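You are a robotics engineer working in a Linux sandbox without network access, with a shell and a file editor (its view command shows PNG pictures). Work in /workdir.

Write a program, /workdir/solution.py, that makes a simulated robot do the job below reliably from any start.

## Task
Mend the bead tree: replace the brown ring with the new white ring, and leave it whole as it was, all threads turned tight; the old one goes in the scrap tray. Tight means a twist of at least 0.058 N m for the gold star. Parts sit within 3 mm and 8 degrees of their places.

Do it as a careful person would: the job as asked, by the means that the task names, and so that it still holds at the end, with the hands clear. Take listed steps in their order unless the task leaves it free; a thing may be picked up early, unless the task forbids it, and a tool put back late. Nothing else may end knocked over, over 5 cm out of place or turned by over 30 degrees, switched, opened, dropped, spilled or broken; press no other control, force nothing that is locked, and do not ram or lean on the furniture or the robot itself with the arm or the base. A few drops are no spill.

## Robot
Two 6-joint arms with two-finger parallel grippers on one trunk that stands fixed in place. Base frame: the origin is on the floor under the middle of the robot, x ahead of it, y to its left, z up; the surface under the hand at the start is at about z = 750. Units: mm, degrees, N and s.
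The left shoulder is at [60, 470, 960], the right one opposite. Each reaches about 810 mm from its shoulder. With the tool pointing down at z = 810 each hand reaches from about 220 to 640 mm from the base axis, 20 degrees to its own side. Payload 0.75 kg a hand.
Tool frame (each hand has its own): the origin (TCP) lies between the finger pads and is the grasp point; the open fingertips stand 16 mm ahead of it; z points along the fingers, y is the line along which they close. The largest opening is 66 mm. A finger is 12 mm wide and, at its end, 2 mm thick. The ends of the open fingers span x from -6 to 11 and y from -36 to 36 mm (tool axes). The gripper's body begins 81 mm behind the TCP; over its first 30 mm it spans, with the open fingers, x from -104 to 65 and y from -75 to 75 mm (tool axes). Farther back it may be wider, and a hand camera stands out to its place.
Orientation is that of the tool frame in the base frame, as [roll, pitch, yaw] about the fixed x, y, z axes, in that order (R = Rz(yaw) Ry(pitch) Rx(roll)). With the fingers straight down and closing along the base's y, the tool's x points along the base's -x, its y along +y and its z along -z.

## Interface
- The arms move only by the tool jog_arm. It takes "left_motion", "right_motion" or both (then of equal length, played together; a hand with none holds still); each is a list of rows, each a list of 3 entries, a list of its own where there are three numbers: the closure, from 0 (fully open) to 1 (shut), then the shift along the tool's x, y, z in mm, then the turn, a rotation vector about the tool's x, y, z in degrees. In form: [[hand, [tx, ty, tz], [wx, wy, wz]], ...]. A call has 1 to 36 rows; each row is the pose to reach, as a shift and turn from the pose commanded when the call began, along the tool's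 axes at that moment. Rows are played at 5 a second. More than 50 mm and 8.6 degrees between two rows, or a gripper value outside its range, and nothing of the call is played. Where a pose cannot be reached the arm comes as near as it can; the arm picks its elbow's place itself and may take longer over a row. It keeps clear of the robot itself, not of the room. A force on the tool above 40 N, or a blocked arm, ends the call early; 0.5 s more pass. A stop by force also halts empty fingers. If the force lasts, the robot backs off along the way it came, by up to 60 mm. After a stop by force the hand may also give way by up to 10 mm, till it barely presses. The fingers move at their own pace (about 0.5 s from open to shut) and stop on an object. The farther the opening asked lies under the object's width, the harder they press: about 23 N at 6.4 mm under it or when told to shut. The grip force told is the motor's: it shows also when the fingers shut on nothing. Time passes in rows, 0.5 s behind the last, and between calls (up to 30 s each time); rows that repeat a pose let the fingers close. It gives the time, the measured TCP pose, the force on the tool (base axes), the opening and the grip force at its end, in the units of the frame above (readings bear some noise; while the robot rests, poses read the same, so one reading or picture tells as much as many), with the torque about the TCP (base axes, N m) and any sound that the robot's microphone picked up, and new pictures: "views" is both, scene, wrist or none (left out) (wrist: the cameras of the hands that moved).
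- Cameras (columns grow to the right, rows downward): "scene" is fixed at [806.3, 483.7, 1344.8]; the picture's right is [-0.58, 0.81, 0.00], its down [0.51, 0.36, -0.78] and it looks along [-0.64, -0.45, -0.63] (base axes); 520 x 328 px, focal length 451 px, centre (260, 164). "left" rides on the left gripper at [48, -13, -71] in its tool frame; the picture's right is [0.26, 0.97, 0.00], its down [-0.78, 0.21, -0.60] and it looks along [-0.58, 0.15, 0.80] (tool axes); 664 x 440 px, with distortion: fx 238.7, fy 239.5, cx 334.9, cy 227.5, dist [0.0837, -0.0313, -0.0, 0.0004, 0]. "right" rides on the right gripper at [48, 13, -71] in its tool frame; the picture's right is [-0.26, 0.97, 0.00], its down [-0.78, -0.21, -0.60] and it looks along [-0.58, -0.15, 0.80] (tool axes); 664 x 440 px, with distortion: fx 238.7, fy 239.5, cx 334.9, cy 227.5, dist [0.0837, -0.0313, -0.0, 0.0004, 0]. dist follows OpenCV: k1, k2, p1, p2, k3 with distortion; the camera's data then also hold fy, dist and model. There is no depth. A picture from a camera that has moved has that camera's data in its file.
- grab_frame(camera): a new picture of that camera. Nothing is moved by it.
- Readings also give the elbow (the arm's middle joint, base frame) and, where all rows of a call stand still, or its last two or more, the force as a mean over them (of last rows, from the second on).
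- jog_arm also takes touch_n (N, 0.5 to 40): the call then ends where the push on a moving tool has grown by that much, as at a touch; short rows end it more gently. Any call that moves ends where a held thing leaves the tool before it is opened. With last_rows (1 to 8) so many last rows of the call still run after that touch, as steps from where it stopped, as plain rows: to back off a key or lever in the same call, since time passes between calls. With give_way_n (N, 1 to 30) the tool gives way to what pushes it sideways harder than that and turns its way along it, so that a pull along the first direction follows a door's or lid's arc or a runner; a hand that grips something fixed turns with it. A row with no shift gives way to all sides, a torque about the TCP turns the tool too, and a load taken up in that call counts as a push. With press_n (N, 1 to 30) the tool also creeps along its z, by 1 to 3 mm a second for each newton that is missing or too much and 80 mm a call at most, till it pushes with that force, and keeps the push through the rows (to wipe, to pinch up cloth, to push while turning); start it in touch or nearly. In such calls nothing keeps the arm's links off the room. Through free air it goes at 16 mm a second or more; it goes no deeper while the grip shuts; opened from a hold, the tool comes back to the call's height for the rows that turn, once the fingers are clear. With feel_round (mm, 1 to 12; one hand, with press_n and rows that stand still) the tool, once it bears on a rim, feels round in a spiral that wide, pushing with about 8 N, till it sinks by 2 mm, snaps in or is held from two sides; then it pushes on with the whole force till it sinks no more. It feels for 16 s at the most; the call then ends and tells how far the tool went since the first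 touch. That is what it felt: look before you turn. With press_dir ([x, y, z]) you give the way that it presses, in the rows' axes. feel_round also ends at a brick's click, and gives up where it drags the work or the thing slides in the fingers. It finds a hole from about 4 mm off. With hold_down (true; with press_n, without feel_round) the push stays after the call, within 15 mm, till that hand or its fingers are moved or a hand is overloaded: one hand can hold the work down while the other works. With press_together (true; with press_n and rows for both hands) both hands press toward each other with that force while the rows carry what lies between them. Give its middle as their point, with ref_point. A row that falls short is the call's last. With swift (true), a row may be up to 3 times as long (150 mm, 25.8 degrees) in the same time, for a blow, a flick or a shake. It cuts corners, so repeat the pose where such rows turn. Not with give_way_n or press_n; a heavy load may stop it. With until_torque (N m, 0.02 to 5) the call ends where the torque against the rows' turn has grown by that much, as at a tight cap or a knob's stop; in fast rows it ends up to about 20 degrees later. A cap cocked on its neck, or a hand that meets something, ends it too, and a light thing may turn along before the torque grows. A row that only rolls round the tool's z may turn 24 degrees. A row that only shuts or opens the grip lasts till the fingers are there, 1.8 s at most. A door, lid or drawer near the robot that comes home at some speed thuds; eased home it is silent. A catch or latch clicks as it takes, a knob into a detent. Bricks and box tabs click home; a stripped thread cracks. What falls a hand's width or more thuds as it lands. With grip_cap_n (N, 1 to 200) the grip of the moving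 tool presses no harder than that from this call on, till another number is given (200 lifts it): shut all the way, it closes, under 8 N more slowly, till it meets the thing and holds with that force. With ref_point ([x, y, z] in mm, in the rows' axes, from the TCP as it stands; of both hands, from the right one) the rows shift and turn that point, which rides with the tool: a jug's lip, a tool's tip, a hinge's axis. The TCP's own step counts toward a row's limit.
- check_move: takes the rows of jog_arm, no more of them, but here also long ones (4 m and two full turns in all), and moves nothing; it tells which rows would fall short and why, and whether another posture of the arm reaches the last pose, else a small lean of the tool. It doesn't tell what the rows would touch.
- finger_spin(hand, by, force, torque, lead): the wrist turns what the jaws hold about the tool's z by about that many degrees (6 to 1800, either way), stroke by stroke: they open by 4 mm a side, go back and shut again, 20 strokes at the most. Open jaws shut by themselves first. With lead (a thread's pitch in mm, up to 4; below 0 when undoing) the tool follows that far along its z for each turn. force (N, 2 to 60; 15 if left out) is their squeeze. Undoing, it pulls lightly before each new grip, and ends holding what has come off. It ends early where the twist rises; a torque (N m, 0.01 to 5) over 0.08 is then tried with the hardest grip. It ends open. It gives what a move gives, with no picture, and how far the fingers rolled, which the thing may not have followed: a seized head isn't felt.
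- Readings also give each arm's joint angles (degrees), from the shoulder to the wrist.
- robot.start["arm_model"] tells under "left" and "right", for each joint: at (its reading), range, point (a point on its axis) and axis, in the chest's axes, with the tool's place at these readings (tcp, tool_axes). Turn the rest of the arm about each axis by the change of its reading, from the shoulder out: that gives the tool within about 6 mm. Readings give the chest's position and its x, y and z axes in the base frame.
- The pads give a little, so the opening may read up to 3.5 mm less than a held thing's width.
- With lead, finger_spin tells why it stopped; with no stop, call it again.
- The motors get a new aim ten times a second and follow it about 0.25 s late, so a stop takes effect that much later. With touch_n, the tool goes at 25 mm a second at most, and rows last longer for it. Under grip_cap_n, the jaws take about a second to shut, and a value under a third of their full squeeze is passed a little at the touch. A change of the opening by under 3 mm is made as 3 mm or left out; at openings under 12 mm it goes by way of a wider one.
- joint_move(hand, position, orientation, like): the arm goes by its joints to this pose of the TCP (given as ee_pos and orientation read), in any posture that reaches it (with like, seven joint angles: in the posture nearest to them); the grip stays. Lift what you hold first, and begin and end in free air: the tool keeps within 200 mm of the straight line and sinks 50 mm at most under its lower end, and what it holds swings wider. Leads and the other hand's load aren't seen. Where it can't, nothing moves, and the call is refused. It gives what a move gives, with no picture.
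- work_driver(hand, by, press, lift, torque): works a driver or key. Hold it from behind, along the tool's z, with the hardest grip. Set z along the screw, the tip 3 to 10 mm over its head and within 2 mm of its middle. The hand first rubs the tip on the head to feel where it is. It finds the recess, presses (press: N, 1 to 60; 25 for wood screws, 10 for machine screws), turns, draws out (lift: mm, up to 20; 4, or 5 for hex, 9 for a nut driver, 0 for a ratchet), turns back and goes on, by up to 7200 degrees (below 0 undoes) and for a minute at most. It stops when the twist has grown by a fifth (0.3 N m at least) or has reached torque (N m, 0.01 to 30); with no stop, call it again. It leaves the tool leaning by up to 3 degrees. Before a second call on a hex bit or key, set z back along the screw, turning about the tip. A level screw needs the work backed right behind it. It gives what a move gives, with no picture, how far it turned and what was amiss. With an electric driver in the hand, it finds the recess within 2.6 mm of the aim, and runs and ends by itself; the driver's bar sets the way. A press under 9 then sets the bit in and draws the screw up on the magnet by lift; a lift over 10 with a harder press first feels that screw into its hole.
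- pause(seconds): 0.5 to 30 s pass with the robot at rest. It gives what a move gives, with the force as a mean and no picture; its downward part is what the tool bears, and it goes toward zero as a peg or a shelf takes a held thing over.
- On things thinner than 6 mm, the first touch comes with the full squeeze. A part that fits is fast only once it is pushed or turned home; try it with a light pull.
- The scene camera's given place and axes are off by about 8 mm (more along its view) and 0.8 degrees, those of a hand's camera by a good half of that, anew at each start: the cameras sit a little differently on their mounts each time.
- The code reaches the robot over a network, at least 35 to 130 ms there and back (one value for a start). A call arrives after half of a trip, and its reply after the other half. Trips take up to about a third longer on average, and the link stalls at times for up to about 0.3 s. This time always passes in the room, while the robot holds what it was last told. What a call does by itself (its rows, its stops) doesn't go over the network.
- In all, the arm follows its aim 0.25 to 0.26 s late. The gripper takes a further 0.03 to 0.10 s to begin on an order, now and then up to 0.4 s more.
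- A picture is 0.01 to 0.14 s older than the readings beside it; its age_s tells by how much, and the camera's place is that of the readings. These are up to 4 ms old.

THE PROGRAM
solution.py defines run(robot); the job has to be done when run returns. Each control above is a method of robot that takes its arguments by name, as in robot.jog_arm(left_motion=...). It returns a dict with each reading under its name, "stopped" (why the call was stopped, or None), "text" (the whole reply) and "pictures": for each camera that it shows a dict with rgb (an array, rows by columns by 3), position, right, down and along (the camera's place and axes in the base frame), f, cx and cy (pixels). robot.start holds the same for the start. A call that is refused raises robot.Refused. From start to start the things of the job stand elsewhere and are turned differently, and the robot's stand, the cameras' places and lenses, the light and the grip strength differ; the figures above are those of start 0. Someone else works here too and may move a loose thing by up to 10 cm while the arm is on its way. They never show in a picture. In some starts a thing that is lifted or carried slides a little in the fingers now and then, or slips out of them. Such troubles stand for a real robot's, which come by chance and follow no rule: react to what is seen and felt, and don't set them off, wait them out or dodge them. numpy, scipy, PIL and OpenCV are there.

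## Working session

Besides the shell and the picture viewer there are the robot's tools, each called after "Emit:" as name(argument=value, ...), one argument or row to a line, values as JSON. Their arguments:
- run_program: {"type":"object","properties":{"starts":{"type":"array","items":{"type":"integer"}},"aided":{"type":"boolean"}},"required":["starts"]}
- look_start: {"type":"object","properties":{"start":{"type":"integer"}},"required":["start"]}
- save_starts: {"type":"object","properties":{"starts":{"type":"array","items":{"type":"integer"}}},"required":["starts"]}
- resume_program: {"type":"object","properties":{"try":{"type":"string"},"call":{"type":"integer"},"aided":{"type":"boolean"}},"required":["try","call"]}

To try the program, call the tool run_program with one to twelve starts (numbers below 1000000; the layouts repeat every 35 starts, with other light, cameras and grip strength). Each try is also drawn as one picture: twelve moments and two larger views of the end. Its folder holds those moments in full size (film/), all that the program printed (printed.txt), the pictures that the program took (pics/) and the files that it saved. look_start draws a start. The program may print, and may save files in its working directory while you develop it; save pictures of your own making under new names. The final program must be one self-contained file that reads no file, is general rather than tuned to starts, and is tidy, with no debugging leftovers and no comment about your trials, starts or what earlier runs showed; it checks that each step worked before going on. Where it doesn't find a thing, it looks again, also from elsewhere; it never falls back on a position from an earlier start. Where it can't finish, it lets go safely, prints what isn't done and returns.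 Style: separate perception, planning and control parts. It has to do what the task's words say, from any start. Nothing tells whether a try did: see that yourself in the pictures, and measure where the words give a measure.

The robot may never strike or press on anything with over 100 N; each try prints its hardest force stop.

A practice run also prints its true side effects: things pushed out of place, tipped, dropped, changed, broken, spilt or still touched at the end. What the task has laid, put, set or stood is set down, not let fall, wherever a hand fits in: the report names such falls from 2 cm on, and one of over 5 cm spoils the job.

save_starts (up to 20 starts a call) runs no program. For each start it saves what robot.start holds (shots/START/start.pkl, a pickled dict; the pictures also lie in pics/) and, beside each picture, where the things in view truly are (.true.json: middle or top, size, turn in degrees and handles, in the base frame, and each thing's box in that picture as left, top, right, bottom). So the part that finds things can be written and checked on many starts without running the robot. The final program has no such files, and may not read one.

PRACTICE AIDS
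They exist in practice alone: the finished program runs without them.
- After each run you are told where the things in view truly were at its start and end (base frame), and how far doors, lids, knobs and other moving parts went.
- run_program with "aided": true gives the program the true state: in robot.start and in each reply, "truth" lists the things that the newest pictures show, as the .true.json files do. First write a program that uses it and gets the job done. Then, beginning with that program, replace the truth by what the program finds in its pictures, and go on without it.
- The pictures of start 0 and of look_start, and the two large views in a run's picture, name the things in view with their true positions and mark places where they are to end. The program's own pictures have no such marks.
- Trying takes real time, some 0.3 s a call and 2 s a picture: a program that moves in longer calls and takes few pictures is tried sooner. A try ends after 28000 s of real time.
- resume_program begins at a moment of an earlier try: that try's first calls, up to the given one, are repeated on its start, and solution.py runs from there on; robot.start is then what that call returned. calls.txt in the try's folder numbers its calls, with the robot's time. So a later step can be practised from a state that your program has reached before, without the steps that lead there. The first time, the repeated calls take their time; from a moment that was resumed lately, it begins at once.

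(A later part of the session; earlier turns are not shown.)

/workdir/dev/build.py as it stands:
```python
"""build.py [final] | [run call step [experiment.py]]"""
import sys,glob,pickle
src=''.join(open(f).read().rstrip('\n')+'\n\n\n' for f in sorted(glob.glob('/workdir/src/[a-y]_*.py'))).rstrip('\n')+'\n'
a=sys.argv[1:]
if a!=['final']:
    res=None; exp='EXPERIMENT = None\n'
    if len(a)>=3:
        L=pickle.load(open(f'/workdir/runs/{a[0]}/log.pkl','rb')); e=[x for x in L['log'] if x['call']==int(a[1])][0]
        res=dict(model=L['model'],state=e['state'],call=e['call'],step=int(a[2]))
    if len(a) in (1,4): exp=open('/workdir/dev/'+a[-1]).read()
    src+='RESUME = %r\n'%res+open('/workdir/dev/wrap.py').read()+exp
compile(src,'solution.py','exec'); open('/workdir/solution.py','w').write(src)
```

```bash
cd /workdir && sed -n 381,730p src/f_job.py; cat dev/wrap.py; cat dev/show.sh
```

```text
                raise Mishap(f"the {shape.name} is not where it was")
            at = fit.at
            if shape in STAR_POSTURES:
                yaw += wrap(heading_of(fit.frame) - yaw, 180)
            if back:
                hand.move(shift(z=back) @ grasp(), 6.0)
        hand.settle(shift(z=3.5) @ grasp(), across=0.8 if shape.slim else 1.2, along=2.5, tilt=1.2)
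        hand.lower(point, at, 2.0)
        return fit.frame

    def lift(self, shape, frame):
        self.grip(shape, frame)
        self.hand.move(shift(z=15) @ self.hand.pose, 4.0)
        self.measure_load(self.hand.look())

    def drag_out(self, shape, place):
        """Take a part that lies on or against something by any hold, and put it down in the open."""
        hand, spot = self.hand, self.free_spot()
        self.grab(shape, self.approach_stray(shape, place))
        outward = (hand.pose[:3, 3] - self.tree.at) * [1, 1, 0]
        hand.move(shift(*unit(outward) * np.clip(85 - np.linalg.norm(outward), 0, 25) + 6 * UP) @ hand.pose, 3.0)
        try:
            self.travel(down(spot + 25 * UP, 0, FINGERTIPS))
            hand.land(35.0)
        finally:
            self.places[shape.name] = np.r_[hand.pose[:2, 3], self.table]
        hand.rest()
        hand.jaws(rough_opening(shape.span))

    def approach_stray(self, shape, place):
        """Look straight down on a stray part and bring the hand over it; returns the pose that takes it."""
        hand, tree = self.hand, self.tree
        clearance, plinth = self.room_round_tree()
        self.travel(down([*place, self.table + TRAVEL_HEIGHT], 0, [15, 0, 0]))
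        view = hand.look()
        plinth[:3, 3] = tree.track(view, reach=10.0).at
        strays = [at for at in self.strays(view, shape, plinth) if np.linalg.norm(at - place) < 30]
        if not strays:
            raise Mishap(f"the {shape.name} is not where it was")
        tool = rough_grip(hand, clearance, tree, plinth, strays[0], shape.span)
        hand.jaws(rough_opening(shape.span))
        self.travel(shift(z=50) @ tool)
        seen = tree.track(hand.look(), reach=10.0)
        return shift(*seen.at - plinth[:3, 3]) @ tool if seen.match > 0.4 else tool

    def grab(self, shape, tool):
        """Shut the fingers at a pose, or higher up if they catch the plinth's sides there."""
        hand = self.hand
        for height in (0.0, 3.0, 6.0):
            hand.settle(shift(z=15) @ tool, across=1.5, along=3.0, tilt=2.0)
            hand.lower(FINGERTIPS, apply(tool, FINGERTIPS) + height * UP)
            hand.jaws(0)
            if hand.opening < 3:
                break
            if not 0.7 < PLINTH_SIZE[1] - hand.opening < 4.5:
                return
            hand.jaws(rough_opening(shape.span))
        raise Mishap(f"the fingers missed the {shape.name}")

    def stand_up(self):
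        """Lay the fallen star in the open, take it with the hand pitched one way and stand it pitched the other."""
        hand, (back, forth) = self.hand, self.STANDING_UP
        plain = np.any([plain_table(view, self.table) for view in self.views_beside_tree()], axis=0)
        middle, heading = open_place(hand, Clearance(plain), self.table)
        along = turn([0, 0, heading]) @ [60, 0, 0]
        yaw = heading if self.load[1][0, 0] < 0 else heading - 180
        self.hover_over(middle - along, yaw)
        self.lay(middle - along, yaw)
        at = self.places[STAR.name] - FALLEN_STAR.underside
        self.lift(FALLEN_STAR, self.straddle(FALLEN_STAR, at, heading, CORNER_GRIP, back))
        self.travel(pitched(down(middle + along + (SIDE_POINTS + 18) * UP, heading, CORNER_GRIP), CORNER_GRIP, forth))
        if not hand.land(42.0):
            raise Mishap("nothing bears the star")
        self.places[STAR.name] = np.r_[apply(hand.pose, CORNER_GRIP)[:2], self.table]
        self.release()
        hand.move(shift(z=10) @ hand.pose @ shift(z=-25), 6.0)

    def hover_over(self, spot, yaw):
        """Bring the load over a spot; returns the view from there and the load's bodies."""
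        self.travel(shift(z=35) @ resting_pose(self.hand, *self.load, spot, yaw)[0])
        view = self.hand.look()
        return view, self.measure_load(view)

    def lay(self, spot, yaw):
        """Lower the load until the surface at a spot bears it, let go, and see that it stays there."""
        hand, shape = self.hand, self.load[0]
        target, sag = resting_pose(hand, *self.load, spot, yaw)
        hand.move(shift(z=sag + 9) @ target, 6.0)
        if not hand.land(22.0):
            raise Mishap(f"nothing bears the {shape.name}")
        foot = apply(hand.pose @ self.load[1], shape.underside) - sag * UP
        if foot[2] > spot[2] + 8 + shape.width / 2:
            raise Mishap(f"the {shape.name} finds no level place")
        self.places[shape.name] = foot
        self.release()
        hand.move(hand.pose @ shift(z=-25), 6.0)
        fit = fit_loose(hand.look(), shape, foot - shape.underside)
        if fit.match < 0.45:
            raise Mishap(f"the {shape.name} has not stayed where it was put")
        self.places[shape.name] = fit.at + shape.underside

    def set_down(self, spot):
        self.hover_over(spot, 0.0)
        self.lay(spot, 0.0)

    def set_aside(self, shape):
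        spot = self.free_spot()
        self.pick_up(shape)
        self.set_down(spot)

    def scrap(self):
        hand = self.hand
        if self.tray is None or not self.load:
            self.find_tray()
        if self.tree.top is not BROWN_RING and not self.load:
            way, frame, _ = self.find_loose(BROWN_RING)
            if way and lies_in(self.tray, frame[:3, 3]):
                return
        self.pick_up(BROWN_RING)
        self.travel(pulled_in(hand, down([self.tray[0, 3] + 25, self.tray[1, 3], self.table + TRAVEL_HEIGHT + 20])))
        self.tray = spot_tray(hand.look(), self.table)
        if self.tray is None:
            raise Mishap("the scrap tray is not where it was")
        yaw = flat_grip_yaw(hand, self.tray[:3, 3], heading_of(self.tray) + 90, self.tree)
        view, load = self.hover_over(self.tray[:3, 3], yaw)
        fit = fit_tray(view, self.tray, load)
        if fit.match < 0.4:
            raise Mishap("the scrap tray is not under the hand")
        self.tray = fit.frame
        self.lay(fit.at, yaw)
        if not lies_in(self.tray, self.places[BROWN_RING.name]):
            raise Mishap("the brown ring has missed the tray")

    # --- the rod -----------------------------------------------------------

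    def thread_on(self, taken):
        """Lower the load's hole onto the rod, at one place after another until it has taken."""
        hand, tree = self.hand, self.tree
        bottom = self.load[0].underside

        def hover(height):
            return placing(self.load[1], bottom, tree.on_rod(ROD_TOP + height))

        for offset in self.SEARCH:
            aside = np.r_[offset, 0]
            self.travel(hover(45))
            self.track_tree(15.0)
            if askew(*self.load):
                raise Mishap(f"the {self.load[0].name} has shifted in the fingers")
            hand.move(shift(*aside) @ hover(10), 6.0)
            self.track_tree(5.0)
            hand.settle(shift(*aside) @ hover(4), across=0.8, along=2.0)
            self.track_tree()
            hand.lower(apply(self.load[1], bottom), tree.on_rod(ROD_TOP - 5.5) + aside)
            self.track_tree(5.0)
            if taken():
                return
            hand.move(shift(z=ROD_TOP + 10 - self.load_on_tree()[2]) @ hand.pose, 4.0)
        raise Mishap("the hole does not find the rod")

    def put_on(self, ring):
        hand, tree = self.hand, self.tree
        if tree.top is ring:
            return
        self.check_tree()
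        self.fetch(ring)
        self.thread_on(lambda: self.load_on_tree()[2] < ROD_TOP - 3.5)
        seat = RING_HEIGHT * (len(tree.parts) - 0.5)
        while self.load_on_tree()[2] > seat + 9 and not hand.borne():
            height = max(self.load_on_tree()[2] - 15, seat + 5)
            hand.move(placing(self.load[1], ring.underside, tree.on_rod(height)), 3.0)
            self.track_tree()
        hand.land(14.0)
        self.track_tree()
        if self.load_on_tree()[2] > seat + 4:
            raise Mishap(f"the {ring.name} sticks on the rod")
        self.release()
        tree.add(ring)
        self.doubt = True
        self.check_top()
        if tree.top is not ring:
            raise Mishap(f"the {ring.name} is not seen on the tree")

    # --- the star ----------------------------------------------------------

    def star_grip(self, yaw=0.0):
        """The tool upright over the rod, with the fingertips at the middle of the star's plate."""
        return down(self.tree.on_rod(self.tree.star_height), yaw, STAR_GRIP)

    def reach_for_star(self):
        """Bring the open fingers down round the star on the tree."""
        self.check_tree()
        self.hand.jaws(opening_for(STAR))
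        self.hand.move(shift(z=12) @ self.star_grip(), 10.0)
        self.track_tree(8.0)
        self.hand.move(self.star_grip(), 5.0)

    def take_star(self, sense=0, way=(0, 0, 0)):
        """Centre on the star and shut the fingers on it, ready to turn it in this sense or to slide it this way."""
        hand, tree = self.hand, self.tree

        def wind_up():
            angle = hand.roll_for(heading_of(tree.top_frame))
            options = [a for a in angle + np.arange(-360, 361, 180) if abs(a) < hand.ROLL_LIMIT]
            hand.roll_to(max(options, key=lambda a: sense * a if sense else -abs(a - hand.roll_angle)))

        wind_up()
        self.track_tree(6.0)
        wind_up()
        upright = self.star_grip(heading_of(hand.pose))
        leant = [inverse(end) @ hand.within_reach(end @ upright, hinge=upright[:3, 1]) for end in (shift(), shift(*way))]
        hand.settle(max(leant, key=lambda tool: tool[2, 2]), across=0.8, along=2.0, tilt=0.8)
        self.grip(STAR, tree.top_frame)

    def turn_star(self, degrees, press=PRESS, **options):
        """Turn the star clockwise as far as the wrist allows, pressing so that the plinth stays put.

        Tells whether a twist ended it.
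        """
        hand, before = self.hand, self.hand.roll_angle
        hand.bear_down(press)
        stopped = hand.roll(np.clip(degrees, before - hand.ROLL_LIMIT, before + hand.ROLL_LIMIT), **options)
        self.tree.turn_star(before - hand.roll_angle)
        return stopped

    def star_lifts(self):
        """Pull at the star and see whether it leaves the tree; if the tree comes along, it is set down."""
        hand, tree = self.hand, self.tree
        standing, before = tree.at[2], self.load_on_tree()[2]
        hand.pull_up(7.0)
        risen, laden = self.load_on_tree()[2] - before, hand.laden()
        star = tree.parts.pop()
        try:
            self.track_tree(5.0, risen)
            free = tree.at[2] - standing < 0.35 * risen < self.load_on_tree()[2] - before
        except Mishap:
            free = not laden
        if not free:
            tree.parts.append(star)
            tree.frame = shift(z=standing - tree.at[2]) @ tree.frame
            hand.land(risen + 6)
        return free

    def unscrew(self):
        self.reach_for_star()
        for _ in range(self.STROKES):
            self.take_star(-1)
            left, stroke = self.tree.thread_left, self.hand.ROLL_LIMIT - self.hand.roll_angle
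            self.turn_star(self.LAST_TURN - left if stroke < left < stroke + self.LAST_TURN else -stroke)
            if self.tree.thread_left < 10 and self.star_lifts():
                self.hand.move(shift(z=10) @ self.hand.pose, 3.0)
                return
            self.release()
        raise Trouble("the star does not come off")

    def start_thread(self):
        """Turn the star that has been set on the rod; tells whether the thread holds it."""
        hand, tree = self.hand, self.tree
        x, y, height = self.load_on_tree()
        if np.hypot(x, y) > 2.5 or height > ROD_TOP - 0.3:
            return False
        tree.add(STAR, heading_of(inverse(tree.frame) @ hand.pose @ self.load[1]))
        self.turn_star(200, self.PRESS / 2, pace=12.0, until_torque=self.SNUG)
        if not self.star_lifts():
            self.release()
            return True
        hand.move(shift(z=4) @ hand.pose, 3.0)
        hand.roll_to(hand.roll_for(0.0))
        return False

    def crown(self):
        if self.tree.top is STAR:
            self.reach_for_star()
        else:
            self.check_tree()
            self.fetch(STAR)
            self.thread_on(self.start_thread)
        snug = False
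        for _ in range(self.STROKES):
            self.take_star(1)
            tight = snug and self.turn_star(90, pace=3.0, until_torque=self.TIGHT)
            snug = not snug and self.turn_star(360, pace=12.0, until_torque=self.SNUG)
            self.release()
            if tight:
                break
        else:
            raise Trouble("the star does not get tight")
        if self.tree.star_height > STAR_SEAT + 1.2:
            self.unscrew()
            raise Mishap("the star jams before it is down")
        self.check_tree()

    # --- the whole tree ----------------------------------------------------

    def slide_tree(self, cost):
        """Slide the tree by its star, the way that costs least."""
        hand, tree = self.hand, self.tree
        way = sliding_way(*self.room_round_tree(), cost)
        if np.linalg.norm(way) < 8:
            return
        before = tree.at
        self.reach_for_star()
        if np.linalg.norm(tree.at - before) > 10:
            raise Mishap("the tree has been moved")
        self.take_star(way=way)
        on_tree = inverse(hand.pose) @ tree.frame
        try:
            hand.move(shift(*way) @ hand.pose, 3.0)
        finally:
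            tree.frame = shift(*(apply(hand.pose @ on_tree, [0, 0, 0]) - tree.at)[:2]) @ tree.frame
        hand.land(10.0)
        self.release()
        self.check_tree()

    def lacking_reach(self, way, wanted):
        return max(wanted - self.hand.spare_reach(shift(*way) @ self.star_grip()), 0)

    def draw_near(self):
        hand = self.hand
        if self.lacking_reach(np.zeros(3), hand.EASY_REACH) > 15:
            self.slide_tree(lambda way: self.lacking_reach(way, hand.EASY_REACH) + 0.1 * np.linalg.norm(way))

    def slide_back(self):
        if np.linalg.norm(self.tree.at - self.home) > 20:
            self.slide_tree(lambda way: np.hypot(12, np.linalg.norm(self.tree.at + way - self.home))
                            + 0.8 * self.lacking_reach(way, self.hand.SPARE_REACH))


def run(robot):
    job = Job(robot)
    steps = job.steps()
    try:
        while steps:
            job.attempt(steps[0][1])
            steps.pop(0)
    except Trouble as trouble:
        print(f"Giving up: {trouble}. Not done: {', '.join(name for name, _ in steps)}.")
    try:
        job.attempt(job.clear_away)
    except Trouble as trouble:
        print(f"The hand could not be cleared away: {trouble}.")

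# ---- development wrapper ----
import pickle, functools, traceback, time as _time
np.set_printoptions(precision=2, suppress=True, linewidth=200)
PAD = 2000; MOVES = []; LOG = []; STACK = []; JOB = [None]; CALLS = [0]
NAMES = {'large green ring': 'large green bead ring', 'red ring': 'red bead ring', 'blue ring': 'blue bead ring', 'small green ring': 'small green bead ring'}
def _tr(rep, *names):
    out = []
    for n in names:
        for t in rep.get('truth') or []:
            if t['name'] == NAMES.get(n, n) and 'centre' in t: out.append('%s %s y%.0f t%.0f' % (n[:7], np.array(t['centre']).astype(int).tolist(), t['yaw'], t['tilt'])); break
    return ' | '.join(out)
def say(*a):
    h = JOB[0].hand; print('%4d %4.0f' % (CALLS[0], h.reply['time_s']), ' ' * len(STACK), *a)
class Spy:
    def __init__(self, robot): self._r = robot; self.start = robot.start; self.Refused = robot.Refused
    def __getattr__(self, n):
        f = getattr(self._r, n)
        def g(**k):
            r = f(**k); CALLS[0] += 1
            if JOB[0] and n != 'grab_frame':
                sd = JOB[0].hand.side; MOVES.append(dict(call=CALLS[0], t=r['time_s'], tag='/'.join(STACK), q=r[sd + '_joint angles'], f=r[sd + '_ft_force'], tq=r[sd + '_wrist_torque'], pos=r[sd + '_ee_pos'], w=r[sd + '_width'], stopped=r.get('stopped'), text=r['text'] if r.get('stopped') or 'sound' in r['text'] or 'hear' in r['text'] else None))
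            if r.get('stopped'): say('STOP', r['stopped'][:130], 'q', np.round(r[JOB[0].hand.side + '_joint angles']), 'F', r[JOB[0].hand.side + '_ft_force'])
            odd = [x for x in r if 'reach' in x or 'sound' in x or 'heard' in x]
            if odd: say('NOTE', [(x[:60], str(r[x])[:80]) for x in odd])
            if r.get('pictures') and JOB[0]:
                j = JOB[0]; h = j.hand; k['camera'] = list(r['pictures'])[0]
                if n != 'grab_frame' and k['camera'] == h.side: h.take_in(r)
                p = dict(r['pictures'][k['camera']]); p['rgb'] = cv2.imencode('.png', p['rgb'])[1]
                LOG.append(dict(tag='/'.join(STACK), call=CALLS[0], cam=k['camera'], pic=p, pose=h.pose, mount=h.mount, opening=h.opening, truth=r.get('truth'), state=state(j)))
            return r
        return g
def state(j):
    h = j.hand
    return dict(side=h.side, mount=h.mount.tolist(), lean=h.lean.tolist(), closure=h.closure, lead=(h.aim - h.angles).tolist(), table=float(j.table), frame=j.tree.frame.tolist(),
                parts=[(s.name, p.tolist()) for s, p in j.tree.parts], places={s: np.array(p).tolist() for s, p in j.places.items()},
                load=j.load and ('fallen' if j.load[0] is FALLEN_STAR else j.load[0].name, j.load[1].tolist()), extra={k: (v.tolist() if isinstance(v, np.ndarray) else v) for k, v in vars(j).items() if k in ('tray', 'home', 'doubt')})
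SHAPES = {s.name: s for s in (BASE_RING, BROWN_RING, WHITE_RING, RED_RING, BLUE_RING, TOP_RING, STAR)}; SHAPES['fallen'] = FALLEN_STAR
def restore(j, s):
    j.hand = h = [x for x in j.hands if x.side == s['side']][0]
    h.mount, h.lean, h.closure, h.aim, j.table, j.tree.frame = np.array(s['mount']), np.array(s['lean']), s['closure'], h.angles + s['lead'], s['table'], np.array(s['frame'])
    j.tree.parts = [(SHAPES[n], np.array(p)) for n, p in s['parts']]; j.places = {n: np.array(p) for n, p in s['places'].items()}
    j.home = j.tree.at
    j.load = s['load'] and (SHAPES[s['load'][0]], np.array(s['load'][1]))
    for k, v in s['extra'].items(): setattr(j, k, np.array(v) if isinstance(v, list) else v)
def trace(cls, name, after=None):
    f = getattr(cls, name)
    @functools.wraps(f)
    def g(self, *a, **k):
        label = name + ''.join(':' + x.name for x in a if isinstance(x, Shape))
        if after is None: say(label)
        STACK.append(label)
        try: r = f(self, *a, **k)
        finally: STACK.pop()
        if after: after(self, r, *a)
        return r
    setattr(cls, name, g)
def _rel(j):
    if not j.load: return ''
    s, held = j.load; p = apply(j.hand.pose @ held, s.underside) - j.tree.on_rod(ROD_TOP)
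    return 'rel %s held %s %s' % (p, held[:3, 3], np.degrees(held[:2, 2]))
for n in ('prepare', 'find_tree', 'set_aside', 'scrap', 'put_on', 'crown', 'take_from_table', 'lift_off', 'unscrew', 'thread_on', 'set_down', 'recover', 'find_tray', 'find_loose', 'check_top', 'lay', 'slide_tree', 'stand_up', 'drag_out'):
    if hasattr(Job, n): trace(Job, n)
trace(Job, 'calibrate', lambda j, r: say('mount', j.hand.side, j.hand.mount[:3, 3]))
trace(Job, 'survey_tree', lambda j, r, *a: say('~survey' if r else 'survey', bool(r), j.tree.at, 'lean', turn_of(j.hand.lean), 'off', np.array([p[:2, 3] for _, p in j.tree.parts]).ravel(), _tr(j.hand.reply, 'black marble plinth')))
trace(Job, 'track_tree', lambda j, r, *a: say('track' if j.load else '~track', j.tree.at, _rel(j)))
trace(Job, 'free_spot', lambda j, r: say('spot', r))
trace(Job, 'grip', lambda j, r, s, f: 'take_star' in STACK or say('grip', j.hand.opening, j.load[1][:3, 3], _tr(j.hand.reply, s.name)))
trace(Job, 'take_star', lambda j, r, *a: None)
_release = Job.release
def _rel2(j):
    s = j.load[0]
    if s is not j.tree.top: say('release', apply(j.hand.pose @ j.load[1], s.underside), 'table %.1f' % j.table, _tr(j.hand.reply, s.name))
    _release(j)
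Job.release = _rel2
trace(Hand, 'lower', lambda h, r, *a: say('lowered', r, 'felt', h.felt_lead()))
trace(Hand, 'pull_up', lambda h, r, *a: say('pulled, felt', h.felt_lead()))
trace(Job, 'room_round_tree', lambda j, r: say('plinth heading %.0f' % heading_of(r[1]), 'shifted', j.tree.at - j.home))
trace(Job, 'turn_star', lambda j, r, d, *a: say('turned %.0f' % d, r, 'z %.1f' % j.tree.parts[-1][1][2, 3], 'hd %.0f' % heading_of(j.tree.frame), 'q6 %.0f' % j.hand.roll_angle, _tr(j.hand.reply, 'gold star', 'black marble plinth')))
trace(Job, 'star_lifts', lambda j, r: say('lifts', r))
_rough = rough_grip
def rough_grip(hand, clearance, tree, plinth, at, span):
    r = _rough(hand, clearance, tree, plinth, at, span); say('rough', at, 'tips', apply(r, [TIP_X, 0, TIP_Z]), 'yaw %.0f' % heading_of(r), 'plinth', plinth[:3, 3], '%.0f' % heading_of(plinth)); return r
def _fits(owner, name):
    f = getattr(owner, name) if owner else globals()[name]
    def g(*a, **k):
        r = f(*a, **k); LOG[-1].setdefault('fits', []).append((name, r.frame, [(s.name, p) for s, p in r.parts], r.edges.points, r.edges.found & (abs(r.edges.offset) < .8)))
        say('  ~', name, ('fallen' if r.parts[0][0] is FALLEN_STAR else 'tipped' if r.parts[0][0] in TIPPED_STARS else r.parts[0][0].name) if not owner else '', '%.2f' % r.match, r.at, np.degrees(r.axis[:2]), ' '.join('%.1f' % r.edges.match(i) for i in range(len(r.parts))) if owner else ''); return r
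    setattr(owner, name, g) if owner else globals().__setitem__(name, g)
_fits(Tree, 'survey'); _fits(Tree, 'track'); _fits(None, 'fit_loose'); _fits(None, 'fit_held'); _fits(None, 'fit_tray')
_init = Job.__init__
def _job_init(self, robot):
    if RESUME: robot.start.update(RESUME['model'])
    _init(self, robot); JOB[0] = self
    if RESUME: restore(self, RESUME['state']); CALLS[0] = RESUME['call']
Job.__init__ = _job_init
_steps = Job.steps
Job.steps = lambda self: _steps(self)[RESUME['step']:] if RESUME else _steps(self)
_run = run
def summary():
    r = JOB[0].hand.reply; print('END', _tr(r, 'black marble plinth', 'gold star'))
def run(robot):
    try: (EXPERIMENT or _run)(Spy(robot))
    except Exception: traceback.print_exc(limit=-3)
    finally:
        pickle.dump(dict(log=LOG, moves=MOVES, model={k: robot.start[k] for k in ('arm_model', 'chest position')}), open('log.pkl', 'wb'))
        print(' ' * PAD)
#!/bin/bash
# show.sh run [from [to]] : compact printout
awk -v a=${2:-0} -v b=${3:-99999} '{ if ($1 ~ /^[0-9]+$/) c=$1; if (c>=a && c<=b) print }' /workdir/runs/$1/printed.txt | grep -v "${HIDE:-~}" | sed -E 's/ off \[[^]]*\]//; s/ +/ /g; s/\[ /[/g; s/([0-9]\.[0-9])[0-9]/\1/g; s/gold star/star/g; s/gold st/star/; s/black m/plinth/' | grep -v '^ *$' | cut -c1-${W:-170}
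```

```bash
cd /workdir && python3 dev/build.py && python3 -c "import solution" && sed -n 298,336p src/c_percep.py
```

```text
    s = 1 if side == "left" else -1
    axes = np.array([[0.2555 * s, 0.9668, 0], [-0.7763, 0.2052 * s, -0.5962], [-0.5764, 0.1523 * s, 0.8029]])
    return pose(Rotation.from_matrix(axes.T).as_matrix(), (48.0, -13.0 * s, -71.0))


def finger_bodies(tool, opening):
    return [(shape, tool @ shift(y=side * opening / 2)) for side, shape in FINGERS.items()]


def find_mount(pictures, side):
    """The camera's true pose in the tool frame from (picture, opening)s that show the fingertips.

    Returns it with the share of the fingers' outline that was confirmed.
    """
    nominal = nominal_mount(side)
    views = [View(picture, nominal) for picture, _ in pictures]

    def mount(x):
        return pose(turn(x[3:]) @ nominal[:3, :3], nominal[:3, 3] + x[:3])

    def tips(view, opening):
        parts = [outline(shape, frame, view.eye, 0.8) for shape, frame in finger_bodies(np.eye(4), opening)]
        points, outward = (np.vstack([part[k] for part in parts]) for k in (0, 1))
        return points[points[:, 2] > TIP_Z - 20], outward[points[:, 2] > TIP_Z - 20]

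    grid = np.stack(np.meshgrid(*[np.arange(-15, 15.1, 1.5)] * 3), axis=-1).reshape(-1, 3)
    scores = np.zeros(len(grid))
    for view, (_, opening) in zip(views, pictures):
        points, outward = (a[::3] for a in tips(view, opening))
        _, normals = image_normals(view, points, outward)
        pixels = view.project(points - grid[:, None])
        soft = np.minimum(cv2.GaussianBlur(view.grey, (0, 0), 1.5), 100)
        scores += (sample(soft, pixels + 3 * normals) - sample(soft, pixels - 3 * normals)).mean(axis=1)
    x = np.r_[grid[scores.argmax()], 0, 0, 0]
    for reach in (5, 3, 2):
        seen, expected = [], 0
        for view, (_, opening) in zip(views, pictures):
            view.camera = mount(x)
            points, outward = tips(view, opening)
```

Emit:
run_program(
  starts=[2,4,6,11,19,27,28,33],
  aided=true,
)

```text
start 2: the program ran to its end; ended at 1492 s after 895 calls; force stops 0; side effects: none; picture: runs/039_start2/film.png
truly, at the start (base frame, mm): large green bead ring middle [440.0, 20.0, 788.0], turned -90.0 degrees; white ring middle [366.0, 3.0, 754.0], turned 121.0 degrees; red bead ring middle [440.0, 20.0, 806.0], turned -90.0 degrees; blue bead ring middle [440.0, 20.0, 815.0], turned -90.0 degrees; small green bead ring middle [440.0, 20.0, 824.0], turned -90.0 degrees; gold star middle [440.0, 20.0, 845.0], turned -90.0 degrees; brown ring middle [440.0, 20.0, 797.0], turned -90.0 degrees; scrap tray top [360.0, -130.0, 754.0], turned -90.0 degrees; scrap tray middle [360.0, -130.0, 760.0], turned -90.0 degrees; bead spoon middle [535.0, -70.0, 757.0], turned -85.0 degrees; black marble plinth middle [440.0, 20.0, 793.0], turned -90.0 degrees; big-eye needle middle [684.0, -117.0, 860.0],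 turned -120.0 degrees; zip bag with fine gold chain middle [589.0, -308.0, 751.0], turned -90.0 degrees; pearl stringing needle middle [692.0, -111.0, 831.0], turned -120.0 degrees; zip bag with silver chain middle [647.0, -173.0, 752.0], turned -90.0 degrees; big zip bag with gold chain middle [650.0, -242.0, 759.0], turned -90.0 degrees
truly, at the end (base frame, mm): large green bead ring middle [442.0, 32.0, 788.0], turned -93.0 degrees; white ring middle [442.0, 32.0, 797.0], turned 114.0 degrees; red bead ring middle [442.0, 33.0, 806.0], turned -94.0 degrees; blue bead ring middle [442.0, 32.0, 815.0], turned -94.0 degrees; small green bead ring middle [442.0, 32.0, 824.0], turned -88.0 degrees; gold star middle [442.0, 32.0, 845.0], turned -53.0 degrees; brown ring middle [358.0, -129.0, 758.0], turned -86.0 degrees; scrap tray top [361.0, -129.0, 754.0], turned -90.0 degrees; navy gift box lid middle [560.0, -485.0, 777.0], turned -90.0 degrees; scrap tray middle [361.0, -129.0, 760.0], turned -90.0 degrees; navy gift box middle [560.0, -485.0, 765.0], turned -90.0 degrees; display board middle [550.0, 500.0, 750.0], turned -86.0 degrees; zip bag with fine gold chain middle [589.0, -308.0, 751.0], turned -90.0 degrees; gram scale middle [598.0, 300.0, 761.0], turned -90.0 degrees; zip bag with fine gold chain mouth middle [633.0, -306.0, 751.0], turned to -0.0 degrees (shut -60.0, open 60.0); empty bead pot lid middle [690.0, 440.0, 805.0], turned -90.0 degrees
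truly, parts that move: tare key slides from 0 (shut) to 2 (open) mm: -0 at the start, -0 to -0 on the way, -0 at the end; zip bag with fine gold chain mouth turns from -60 (shut) to 60 (open) degrees: -0 at the start, -0 to -0 on the way, -0 at the end
.8 0.7 0.6
 873 1455   ~track [438.58  87.33 788.86] 
 876 1459       ~ track  0.68 [438.85  87.52 788.97] [ 0. -0.] 0.8 0.4 0.7 0.8 0.7 0.8
 876 1459    ~track [438.85  87.52 788.97] 
 887 1476   lowered False felt [1.38 0.29]
 892 1485      ~ survey  0.72 [443.12  38.04 788.71] [0.27 0.25] 0.8 0.5 0.7 0.8 0.9 0.7
 892 1485   ~survey True [443.59  38.48 788.8 ] lean [ 3.97 -0.86 -0.  ] off [ 0.55  0.07 -0.6  -0.25  0.36  0.19 -0.17 -0.06  0.08 -0.18 -0.08  0.08] black m [442, 32, 793] y-93 t0

start 4: the program ran to its end; ended at 1192 s after 677 calls; force stops 0; side effects: none; picture: runs/039_start4/film.png
truly, at the start (base frame, mm): large green bead ring middle [390.0, 120.0, 788.0], turned -90.0 degrees; white ring middle [314.0, 98.0, 754.0], turned 72.0 degrees; red bead ring middle [390.0, 120.0, 806.0], turned -90.0 degrees; blue bead ring middle [390.0, 120.0, 815.0], turned -90.0 degrees; small green bead ring middle [390.0, 120.0, 824.0], turned -90.0 degrees; gold star middle [390.0, 120.0, 845.0], turned -90.0 degrees; brown ring middle [390.0, 120.0, 797.0], turned -90.0 degrees; scrap tray top [310.0, -30.0, 754.0], turned -90.0 degrees; scrap tray middle [310.0, -30.0, 760.0], turned -90.0 degrees; tare key middle [494.0, 359.0, 768.0], slid to -0.0 (shut 0.0, open 2.0); steel weighing cup middle [560.0, 275.0, 770.0], turned -90.0 degrees; gram scale middle [548.0, 400.0, 761.0], turned -90.0 degrees; black marble plinth middle [390.0, 120.0, 793.0], turned -90.0 degrees;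 bead sorting dish middle [520.0, 170.0, 763.0], turned -90.0 degrees; bead spoon middle [485.0, 30.0, 757.0], turned -85.0 degrees; white pearl pot lid middle [700.0, 360.0, 805.0], turned -90.0 degrees
truly, at the end (base frame, mm): large green bead ring middle [386.0, 131.0, 788.0], turned -92.0 degrees; white ring middle [385.0, 131.0, 797.0], turned 70.0 degrees; red bead ring middle [386.0, 131.0, 806.0], turned -97.0 degrees; blue bead ring middle [386.0, 131.0, 815.0], turned -93.0 degrees; small green bead ring middle [386.0, 131.0, 824.0], turned -93.0 degrees; gold star middle [386.0, 131.0, 845.0], turned -43.0 degrees; brown ring middle [310.0, -30.0, 758.0], turned -90.0 degrees; scrap tray top [310.0, -30.0, 754.0], turned -90.0 degrees; navy gift box lid middle [510.0, -385.0, 777.0], turned -90.0 degrees; tare key middle [494.0, 359.0, 768.0], slid to -0.0 (shut 0.0, open 2.0); navy gift box middle [510.0, -385.0, 765.0], turned -90.0 degrees; gram scale middle [548.0, 400.0, 761.0], turned -90.0 degrees; black marble plinth middle [386.0, 131.0, 793.0], turned -92.0 degrees; steel weighing cup middle [560.0, 275.0, 770.0], turned -90.0 degrees; bead sorting dish middle [520.0, 170.0, 763.0], turned -90.0 degrees; zip bag with fine gold chain middle [539.0, -208.0, 751.0], turned -90.0 degrees
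truly, parts that move: tare key slides from 0 (shut) to 2 (open) mm: -0 at the start, -0 to -0 on the way, -0 at the end
y the amount asked; the commanded pose is now the measured one q [48. 30.  0. 86. -3. 63.  1.] F [0.6, -0.5, 1.2]
 670 1178   turned 90 True z 40.6 hd -1 q6 1 gold st [386, 131, 845] y-42 t0 | black m [386, 131, 793] y-91 t0
 675 1187      ~ survey  0.72 [385.88 127.44 783.1 ] [ 0.75 -0.48] 0.8 0.7 0.6 0.8 0.7 0.7
 675 1187   ~survey True [387.24 126.57 783.28] lean [-1.86  0.25 -0.01] off [ 0.82 -0.26 -0.86 -0.19  0.24 -0.08 -0.17 -0.12 -0.22 -0.15  0.06  0.29] black m [386, 131, 793] y-92 t0

start 6: the program ran to its end; ended at 1100 s after 651 calls; force stops 0; side effects: none; picture: runs/039_start6/film.png
truly, at the start (base frame, mm): large green bead ring middle [390.0, 120.0, 788.0], turned -90.0 degrees; white ring middle [314.0, 116.0, 754.0], turned 73.0 degrees; red bead ring middle [390.0, 120.0, 806.0], turned -90.0 degrees; blue bead ring middle [390.0, 120.0, 815.0], turned -90.0 degrees; small green bead ring middle [390.0, 120.0, 824.0], turned -90.0 degrees; gold star middle [390.0, 120.0, 845.0], turned -90.0 degrees; brown ring middle [390.0, 120.0, 797.0], turned -90.0 degrees; scrap tray top [310.0, -30.0, 754.0], turned -90.0 degrees; scrap tray middle [310.0, -30.0, 760.0], turned -90.0 degrees; bead spoon middle [485.0, 30.0, 757.0], turned -85.0 degrees; black marble plinth middle [390.0, 120.0, 793.0], turned -90.0 degrees; big-eye needle middle [634.0, -17.0, 860.0], turned -120.0 degrees; zip bag with fine gold chain middle [539.0, -208.0, 751.0], turned -90.0 degrees; pearl stringing needle middle [642.0, -11.0, 831.0], turned -120.0 degrees; zip bag with silver chain middle [597.0, -73.0, 752.0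], turned -90.0 degrees; tare key middle [494.0, 359.0, 768.0], slid to -0.0 (shut 0.0, open 2.0)
truly, at the end (base frame, mm): large green bead ring middle [384.0, 128.0, 788.0], turned -92.0 degrees; white ring middle [384.0, 128.0, 797.0], turned 71.0 degrees; red bead ring middle [384.0, 128.0, 806.0], turned -94.0 degrees; blue bead ring middle [384.0, 128.0, 815.0], turned -94.0 degrees; small green bead ring middle [383.0, 128.0, 824.0], turned -94.0 degrees; gold star middle [384.0, 128.0, 845.0], turned -51.0 degrees; brown ring middle [310.0, -32.0, 758.0], turned -90.0 degrees; scrap tray top [310.0, -30.0, 754.0], turned -90.0 degrees; navy gift box lid middle [510.0, -385.0, 777.0], turned -90.0 degrees; navy gift box middle [510.0, -385.0, 765.0], turned -90.0 degrees; gram scale middle [548.0, 400.0, 761.0], turned -90.0 degrees; steel weighing cup middle [560.0, 275.0, 770.0], turned -90.0 degrees; black marble plinth middle [384.0, 128.0, 793.0], turned -92.0 degrees; zip bag with fine gold chain middle [539.0, -208.0, 751.0], turned -90.0 degrees; bead sorting dish middle [520.0, 170.0, 763.0], turned -90.0 degrees; yellow polishing cloth middle [323.0, 658.0, 751.0], its own corners [[230.0, 747.0, 751.0], [234.0, 570.0, 752.0], [411.0, 572.0, 753.0], [407.0, 749.0, 751.0]], 100% lying open
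truly, parts that move: tare key slides from 0 (shut) to 2 (open) mm: -0 at the start, -0 to -0 on the way, -0 at the end
by the amount asked; the commanded pose is now the measured one q [47. 30.  0. 86. -0. 64. -7.] F [-1.1, 0.1, 0.9]
 643 1084   turned 90 True z 40.6 hd -1 q6 -7 gold st [384, 128, 845] y-50 t0 | black m [384, 128, 793] y-91 t0
 648 1094      ~ survey  0.75 [383.48 126.88 784.67] [0.33 0.32] 0.8 0.6 0.7 0.9 0.9 0.7
 648 1094   ~survey True [384.07 127.44 784.74] lean [-0.35  0.16  0.01] off [ 0.65 -0.07 -0.44 -0.4   0.4   0.14  0.04 -0.05 -0.06  0.23 -0.21  0.05] black m [384, 128, 793] y-92 t0

start 11: the program ran to its end; ended at 1367 s after 785 calls; force stops 0; side effects: none; picture: runs/039_start11/film.png
truly, at the start (base frame, mm): large green bead ring middle [540.0, 120.0, 788.0], turned -90.0 degrees; white ring middle [484.0, 328.0, 754.0], turned 60.0 degrees; red bead ring middle [540.0, 120.0, 806.0], turned -90.0 degrees; blue bead ring middle [540.0, 120.0, 815.0], turned -90.0 degrees; small green bead ring middle [540.0, 120.0, 824.0], turned -90.0 degrees; gold star middle [540.0, 120.0, 845.0], turned -90.0 degrees; brown ring middle [540.0, 120.0, 797.0], turned -90.0 degrees; scrap tray top [460.0, -30.0, 754.0], turned -90.0 degrees; scrap tray middle [460.0, -30.0, 760.0], turned -90.0 degrees; black marble plinth middle [540.0, 120.0, 793.0], turned -90.0 degrees; bead spoon middle [635.0, 30.0, 757.0], turned -85.0 degrees; zip bag with fine gold chain middle [689.0, -208.0, 751.0], turned -90.0 degrees
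truly, at the end (base frame, mm): large green bead ring middle [531.0, 133.0, 788.0], turned -88.0 degrees; white ring middle [530.0, 133.0, 797.0], turned -162.0 degrees; red bead ring middle [530.0, 133.0, 806.0], turned -88.0 degrees; blue bead ring middle [530.0, 133.0, 815.0], turned -98.0 degrees; small green bead ring middle [530.0, 133.0, 824.0], turned -88.0 degrees; gold star middle [531.0, 133.0, 845.0], turned -55.0 degrees; brown ring middle [458.0, -30.0, 758.0], turned -89.0 degrees; scrap tray top [460.0, -29.0, 754.0], turned -90.0 degrees; black marble plinth middle [531.0, 133.0, 793.0], turned -87.0 degrees; navy gift box lid middle [660.0, -385.0, 777.0], turned -90.0 degrees; yellow polishing cloth middle [473.0, 658.0, 751.0], its own corners [[380.0, 747.0, 751.0], [384.0, 569.0, 752.0], [561.0, 572.0, 753.0], [557.0, 749.0, 751.0]], 100% lying open; navy gift box middle [660.0, -385.0, 765.0], turned -90.0 degrees
truly, parts that move: tare key slides from 0 (shut) to 2 (open) mm: -0 at the start, -0 to -0 on the way, -0 at the end; zip bag with fine gold chain mouth turns from -60 (shut) to 60 (open) degrees: -0 at the start, -0 to -0 on the way, -0 at the end
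9 0.9 0.7
 765 1331   ~track [528.74 191.92 785.02] 
 768 1336       ~ track  0.67 [528.87 191.94 785.49] [ 0. -0.] 0.8 0.3 0.7 0.9 0.7 0.5
 768 1336    ~track [528.87 191.94 785.49] 
 777 1351   lowered False felt [1.02 0.  ]
 782 1360      ~ survey  0.78 [533.8  136.27 784.73] [0.16 0.04] 0.8 0.7 0.8 0.9 0.8 0.7
 782 1360   ~survey True [534.09 136.34 784.79] lean [-1.77 -2.02  0.  ] off [ 0.64 -0.25 -0.76 -0.11  0.16  0.06 -0.1  -0.12  0.04  0.23  0.    0.07] black m [531, 133, 793] y-87 t0

start 19: the program ran to its end; ended at 1091 s after 642 calls; force stops 0; side effects: none; picture: runs/039_start19/film.png
truly, at the start (base frame, mm): large green bead ring middle [340.0, 120.0, 788.0], turned -90.0 degrees; white ring middle [233.0, 151.0, 754.0], turned -165.0 degrees; red bead ring middle [340.0, 120.0, 806.0], turned -90.0 degrees; blue bead ring middle [340.0, 120.0, 815.0], turned -90.0 degrees; small green bead ring middle [340.0, 120.0, 824.0], turned -90.0 degrees; gold star middle [340.0, 120.0, 845.0], turned -90.0 degrees; brown ring middle [340.0, 120.0, 797.0], turned -90.0 degrees; scrap tray top [260.0, -30.0, 754.0], turned -90.0 degrees; scrap tray middle [260.0, -30.0, 760.0], turned -90.0 degrees; bead spoon middle [435.0, 30.0, 757.0], turned -85.0 degrees; big-eye needle middle [584.0, -17.0, 860.0], turned -120.0 degrees; black marble plinth middle [340.0, 120.0, 793.0], turned -90.0 degrees; pearl stringing needle middle [592.0, -11.0, 831.0], turned -120.0 degrees; tare key middle [444.0, 359.0, 768.0], slid to -0.0 (shut 0.0, open 2.0); zip bag with silver chain middle [547.0, -73.0, 752.0], turned -90.0 degrees; bead sorting dish middle [470.0, 170.0, 763.0], turned -90.0 degrees
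truly, at the end (base frame, mm): large green bead ring middle [338.0, 129.0, 788.0], turned -89.0 degrees; white ring middle [338.0, 129.0, 797.0], turned -165.0 degrees; red bead ring middle [338.0, 128.0, 806.0], turned -88.0 degrees; blue bead ring middle [338.0, 128.0, 815.0], turned -88.0 degrees; small green bead ring middle [338.0, 128.0, 824.0], turned -88.0 degrees; gold star middle [338.0, 129.0, 845.0], turned -43.0 degrees; brown ring middle [261.0, -32.0, 758.0], turned -90.0 degrees; scrap tray top [260.0, -30.0, 754.0], turned -90.0 degrees; navy gift box lid middle [460.0, -385.0, 777.0], turned -90.0 degrees; navy gift box middle [460.0, -385.0, 765.0], turned -90.0 degrees; gram scale middle [498.0, 400.0, 761.0], turned -90.0 degrees; steel weighing cup middle [510.0, 275.0, 770.0], turned -90.0 degrees; black marble plinth middle [338.0, 129.0, 793.0], turned -89.0 degrees; bead sorting dish middle [470.0, 170.0, 763.0], turned -90.0 degrees; display board middle [450.0, 600.0, 750.0], turned -86.0 degrees; empty bead pot lid middle [590.0, 540.0, 805.0], turned -90.0 degrees
truly, parts that move: tare key slides from 0 (shut) to 2 (open) mm: -0 at the start, -0 to -0 on the way, -0 at the end; zip bag with silver clasps mouth turns from -60 (shut) to 60 (open) degrees: -0.1 at the start, -0.1 to -0.1 on the way, -0.1 at the end
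by the amount asked; the commanded pose is now the measured one q [52. 24.  0. 96. -2. 59.  8.] F [-0.9, 1.5, 0.3]
 635 1078   turned 90 True z 40.6 hd 2 q6 8 gold st [338, 129, 845] y-43 t0 | black m [338, 129, 793] y-89 t0
 640 1086      ~ survey  0.79 [336.75 124.31 782.38] [ 0.16 -0.09] 0.8 0.7 0.7 0.9 0.9 0.7
 640 1086   ~survey True [337.04 124.15 782.43] lean [-1.85  1.21  0.01] off [ 0.42  0.32 -0.48 -0.24  0.05 -0.07 -0.17 -0.16  0.17 -0.23  0.    0.14] black m [338, 129, 793] y-89 t0

start 27: the program ran to its end; ended at 1213 s after 701 calls; force stops 0; side effects: none; picture: runs/039_start27/film.png
truly, at the start (base frame, mm): large green bead ring middle [390.0, 20.0, 788.0], turned -90.0 degrees; white ring middle [300.0, 23.0, 754.0], turned 60.0 degrees; red bead ring middle [390.0, 20.0, 806.0], turned -90.0 degrees; blue bead ring middle [390.0, 20.0, 815.0], turned -90.0 degrees; small green bead ring middle [390.0, 20.0, 824.0], turned -90.0 degrees; gold star middle [390.0, 20.0, 845.0], turned -90.0 degrees; brown ring middle [390.0, 20.0, 797.0], turned -90.0 degrees; scrap tray top [310.0, -130.0, 754.0], turned -90.0 degrees; black marble plinth middle [390.0, 20.0, 793.0], turned -90.0 degrees; scrap tray middle [310.0, -130.0, 760.0], turned -90.0 degrees; tare key middle [494.0, 259.0, 768.0], slid to -0.0 (shut 0.0, open 2.0); bead sorting dish middle [520.0, 70.0, 763.0], turned -90.0 degrees; steel weighing cup middle [560.0, 175.0, 770.0], turned -90.0 degrees; bead spoon middle [485.0, -70.0, 757.0], turned -85.0 degrees; gram scale middle [548.0, 300.0, 761.0], turned -90.0 degrees; big-eye needle middle [634.0, -117.0, 860.0], turned -120.0 degrees
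truly, at the end (base frame, mm): large green bead ring middle [382.0, 34.0, 788.0], turned -88.0 degrees; white ring middle [383.0, 34.0, 797.0], turned 49.0 degrees; red bead ring middle [383.0, 34.0, 806.0], turned -90.0 degrees; blue bead ring middle [383.0, 34.0, 815.0], turned -85.0 degrees; small green bead ring middle [383.0, 33.0, 824.0], turned -78.0 degrees; gold star middle [383.0, 34.0, 845.0], turned -44.0 degrees; brown ring middle [309.0, -132.0, 758.0], turned -83.0 degrees; scrap tray top [310.0, -130.0, 754.0], turned -90.0 degrees; navy gift box lid middle [510.0, -485.0, 777.0], turned -90.0 degrees; yellow polishing cloth middle [323.0, 558.0, 751.0], its own corners [[230.0, 647.0, 751.0], [234.0, 470.0, 752.0], [411.0, 472.0, 753.0], [407.0, 649.0, 751.0]], 100% lying open; tare key middle [494.0, 259.0, 768.0], slid to -0.0 (shut 0.0, open 2.0); navy gift box middle [510.0, -485.0, 765.0], turned -90.0 degrees; display board middle [500.0, 500.0, 750.0], turned -86.0 degrees; zip bag with fine gold chain middle [539.0, -308.0, 751.0], turned -90.0 degrees; gram scale middle [548.0, 300.0, 761.0], turned -90.0 degrees; scrap tray middle [310.0, -130.0, 760.0], turned -90.0 degrees
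truly, parts that move: tare key slides from 0 (shut) to 2 (open) mm: -0 at the start, -0 to -0 on the way, -0 at the end; zip bag with fine gold chain mouth turns from -60 (shut) to 60 (open) degrees: -0 at the start, -0 to -0 on the way, -0 at the end
w by the amount asked; the commanded pose is now the measured one q [53. 45.  0. 58.  0. 78. 10.] F [-4.3, 5.0, 0.5]
 694 1198   turned 90 True z 40.6 hd 2 q6 10 gold st [383, 34, 845] y-44 t0 | black m [383, 34, 793] y-89 t0
 699 1207      ~ survey  0.77 [383.93  36.17 788.36] [ 0.31 -0.21] 0.8 0.7 0.7 0.8 0.8 0.8
 699 1207   ~survey True [384.48  35.8  788.44] lean [ 1.   -1.07 -0.  ] off [ 0.11 -0.13 -0.53  0.07  0.44  0.3   0.36  0.01 -0.11 -0.35 -0.1   0.04] black m [383, 34, 793] y-89 t0

start 28: the program ran to its end; ended at 1100 s after 642 calls; force stops 0; side effects: none; picture: runs/039_start28/film.png
truly, at the start (base frame, mm): large green bead ring middle [340.0, 70.0, 788.0], turned -90.0 degrees; white ring middle [254.0, 105.0, 754.0], turned 133.0 degrees; red bead ring middle [340.0, 70.0, 806.0], turned -90.0 degrees; blue bead ring middle [340.0, 70.0, 815.0], turned -90.0 degrees; small green bead ring middle [340.0, 70.0, 824.0], turned -90.0 degrees; gold star middle [340.0, 70.0, 845.0], turned -90.0 degrees; brown ring middle [340.0, 70.0, 797.0], turned -90.0 degrees; scrap tray top [260.0, -80.0, 754.0], turned -90.0 degrees; scrap tray middle [260.0, -80.0, 760.0], turned -90.0 degrees; bead spoon middle [435.0, -20.0, 757.0], turned -85.0 degrees; big-eye needle middle [584.0, -67.0, 860.0], turned -120.0 degrees; black marble plinth middle [340.0, 70.0, 793.0], turned -90.0 degrees; tare key middle [444.0, 309.0, 768.0], slid to -0.0 (shut 0.0, open 2.0); steel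 weighing cup middle [510.0, 225.0, 770.0], turned -90.0 degrees; pearl stringing needle middle [592.0, -61.0, 831.0], turned -120.0 degrees; bead sorting dish middle [470.0, 120.0, 763.0], turned -90.0 degrees
truly, at the end (base frame, mm): large green bead ring middle [340.0, 83.0, 788.0], turned -92.0 degrees; white ring middle [340.0, 83.0, 797.0], turned 129.0 degrees; red bead ring middle [340.0, 83.0, 806.0], turned -103.0 degrees; blue bead ring middle [340.0, 83.0, 815.0], turned -104.0 degrees; small green bead ring middle [340.0, 83.0, 824.0], turned -90.0 degrees; gold star middle [340.0, 83.0, 845.0], turned -46.0 degrees; brown ring middle [260.0, -84.0, 758.0], turned -90.0 degrees; scrap tray top [260.0, -80.0, 754.0], turned -90.0 degrees; tare key middle [444.0, 309.0, 768.0], slid to -0.0 (shut 0.0, open 2.0); navy gift box lid middle [460.0, -435.0, 777.0], turned -90.0 degrees; navy gift box middle [460.0, -435.0, 765.0], turned -90.0 degrees; gram scale middle [498.0, 350.0, 761.0], turned -90.0 degrees; zip bag with fine gold chain middle [489.0, -258.0, 751.0], turned -90.0 degrees; display board middle [450.0, 550.0, 750.0], turned -86.0 degrees; steel weighing cup middle [510.0, 225.0, 770.0], turned -90.0 degrees; yellow polishing cloth middle [273.0, 608.0, 751.0], its own corners [[180.0, 697.0, 751.0], [183.0, 520.0, 752.0], [361.0, 522.0, 753.0], [357.0, 699.0, 751.0]], 100% lying open
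truly, parts that move: tare key slides from 0 (shut) to 2 (open) mm: -0 at the start, -0 to -0 on the way, -0 at the end
rew by the amount asked; the commanded pose is now the measured one q [55. 32.  0. 83. -2. 66.  8.] F [1.8, -3.5, 1.7]
 635 1086   turned 90 True z 40.6 hd -2 q6 8 gold st [340, 83, 845] y-46 t0 | black m [340, 83, 793] y-92 t0
 640 1094      ~ survey  0.74 [340.69  81.83 783.75] [0.53 0.17] 0.8 0.6 0.7 0.8 0.8 0.8
 640 1094   ~survey True [341.65  82.14 783.88] lean [-0.52 -0.46 -0.01] off [ 0.36 -0.09 -0.44 -0.22  0.49  0.02 -0.29 -0.04  0.11 -0.11 -0.08  0.16] black m [340, 83, 793] y-92 t0

start 33: the program ran to its end; ended at 1241 s after 698 calls; force stops 0; side effects: none; picture: runs/039_start33/film.png
truly, at the start (base frame, mm): large green bead ring middle [390.0, 70.0, 788.0], turned -90.0 degrees; white ring middle [292.0, 71.0, 754.0], turned 67.0 degrees; red bead ring middle [390.0, 70.0, 806.0], turned -90.0 degrees; blue bead ring middle [390.0, 70.0, 815.0], turned -90.0 degrees; small green bead ring middle [390.0, 70.0, 824.0], turned -90.0 degrees; gold star middle [390.0, 70.0, 845.0], turned -90.0 degrees; brown ring middle [390.0, 70.0, 797.0], turned -90.0 degrees; scrap tray top [310.0, -80.0, 754.0], turned -90.0 degrees; scrap tray middle [310.0, -80.0, 760.0], turned -90.0 degrees; tare key middle [494.0, 309.0, 768.0], slid to -0.0 (shut 0.0, open 2.0); bead spoon middle [485.0, -20.0, 757.0], turned -85.0 degrees; black marble plinth middle [390.0, 70.0, 793.0], turned -90.0 degrees; steel weighing cup middle [560.0, 225.0, 770.0], turned -90.0 degrees; bead sorting dish middle [520.0, 120.0, 763.0], turned -90.0 degrees; big-eye needle middle [634.0, -67.0, 860.0], turned -120.0 degrees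; gram scale middle [548.0, 350.0, 761.0], turned -90.0 degrees
truly, at the end (base frame, mm): large green bead ring middle [380.0, 82.0, 788.0], turned -91.0 degrees; white ring middle [380.0, 81.0, 797.0], turned 63.0 degrees; red bead ring middle [380.0, 81.0, 806.0], turned -102.0 degrees; blue bead ring middle [380.0, 81.0, 815.0], turned -90.0 degrees; small green bead ring middle [380.0, 81.0, 824.0], turned -90.0 degrees; gold star middle [380.0, 81.0, 845.0], turned -41.0 degrees; brown ring middle [308.0, -79.0, 758.0], turned -95.0 degrees; scrap tray top [310.0, -77.0, 754.0], turned -90.0 degrees; navy gift box lid middle [510.0, -435.0, 777.0], turned -90.0 degrees; tare key middle [494.0, 309.0, 768.0], slid to -0.0 (shut 0.0, open 2.0); navy gift box middle [510.0, -435.0, 765.0], turned -90.0 degrees; gram scale middle [548.0, 350.0, 761.0], turned -90.0 degrees; yellow polishing cloth middle [323.0, 608.0, 751.0], its own corners [[230.0, 697.0, 751.0], [234.0, 520.0, 752.0], [411.0, 522.0, 753.0], [407.0, 699.0, 751.0]], 100% lying open; display board middle [500.0, 550.0, 750.0], turned -86.0 degrees; steel weighing cup middle [560.0, 225.0, 770.0], turned -90.0 degrees; black marble plinth middle [380.0, 81.0, 793.0], turned -90.0 degrees
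truly, parts that move: tare key slides from 0 (shut) to 2 (open) mm: -0 at the start, -0 to -0 on the way, -0 at the end; zip bag with fine gold chain mouth turns from -60 (shut) to 60 (open) degrees: -0 at the start, -0 to -0 on the way, -0 at the end
 by the amount asked; the commanded pose is now the measured one q [52. 36.  0. 75. -3. 68.  9.] F [-2.2, 2.2, -0.5]
 690 1226   turned 90 True z 40.6 hd -2 q6 9 gold st [380, 81, 845] y-41 t0 | black m [380, 81, 793] y-90 t0
 695 1234      ~ survey  0.77 [381.7   79.1  783.17] [-0.15 -0.07] 0.8 0.6 0.8 0.9 0.9 0.8
 695 1234   ~survey True [381.44  78.98 783.13] lean [-2.11  0.47 -0.  ] off [ 0.35  0.53 -0.27 -0.36  0.32 -0.24 -0.08 -0.22 -0.1   0.07 -0.08  0.08] black m [380, 81, 793] y-90 t0
```

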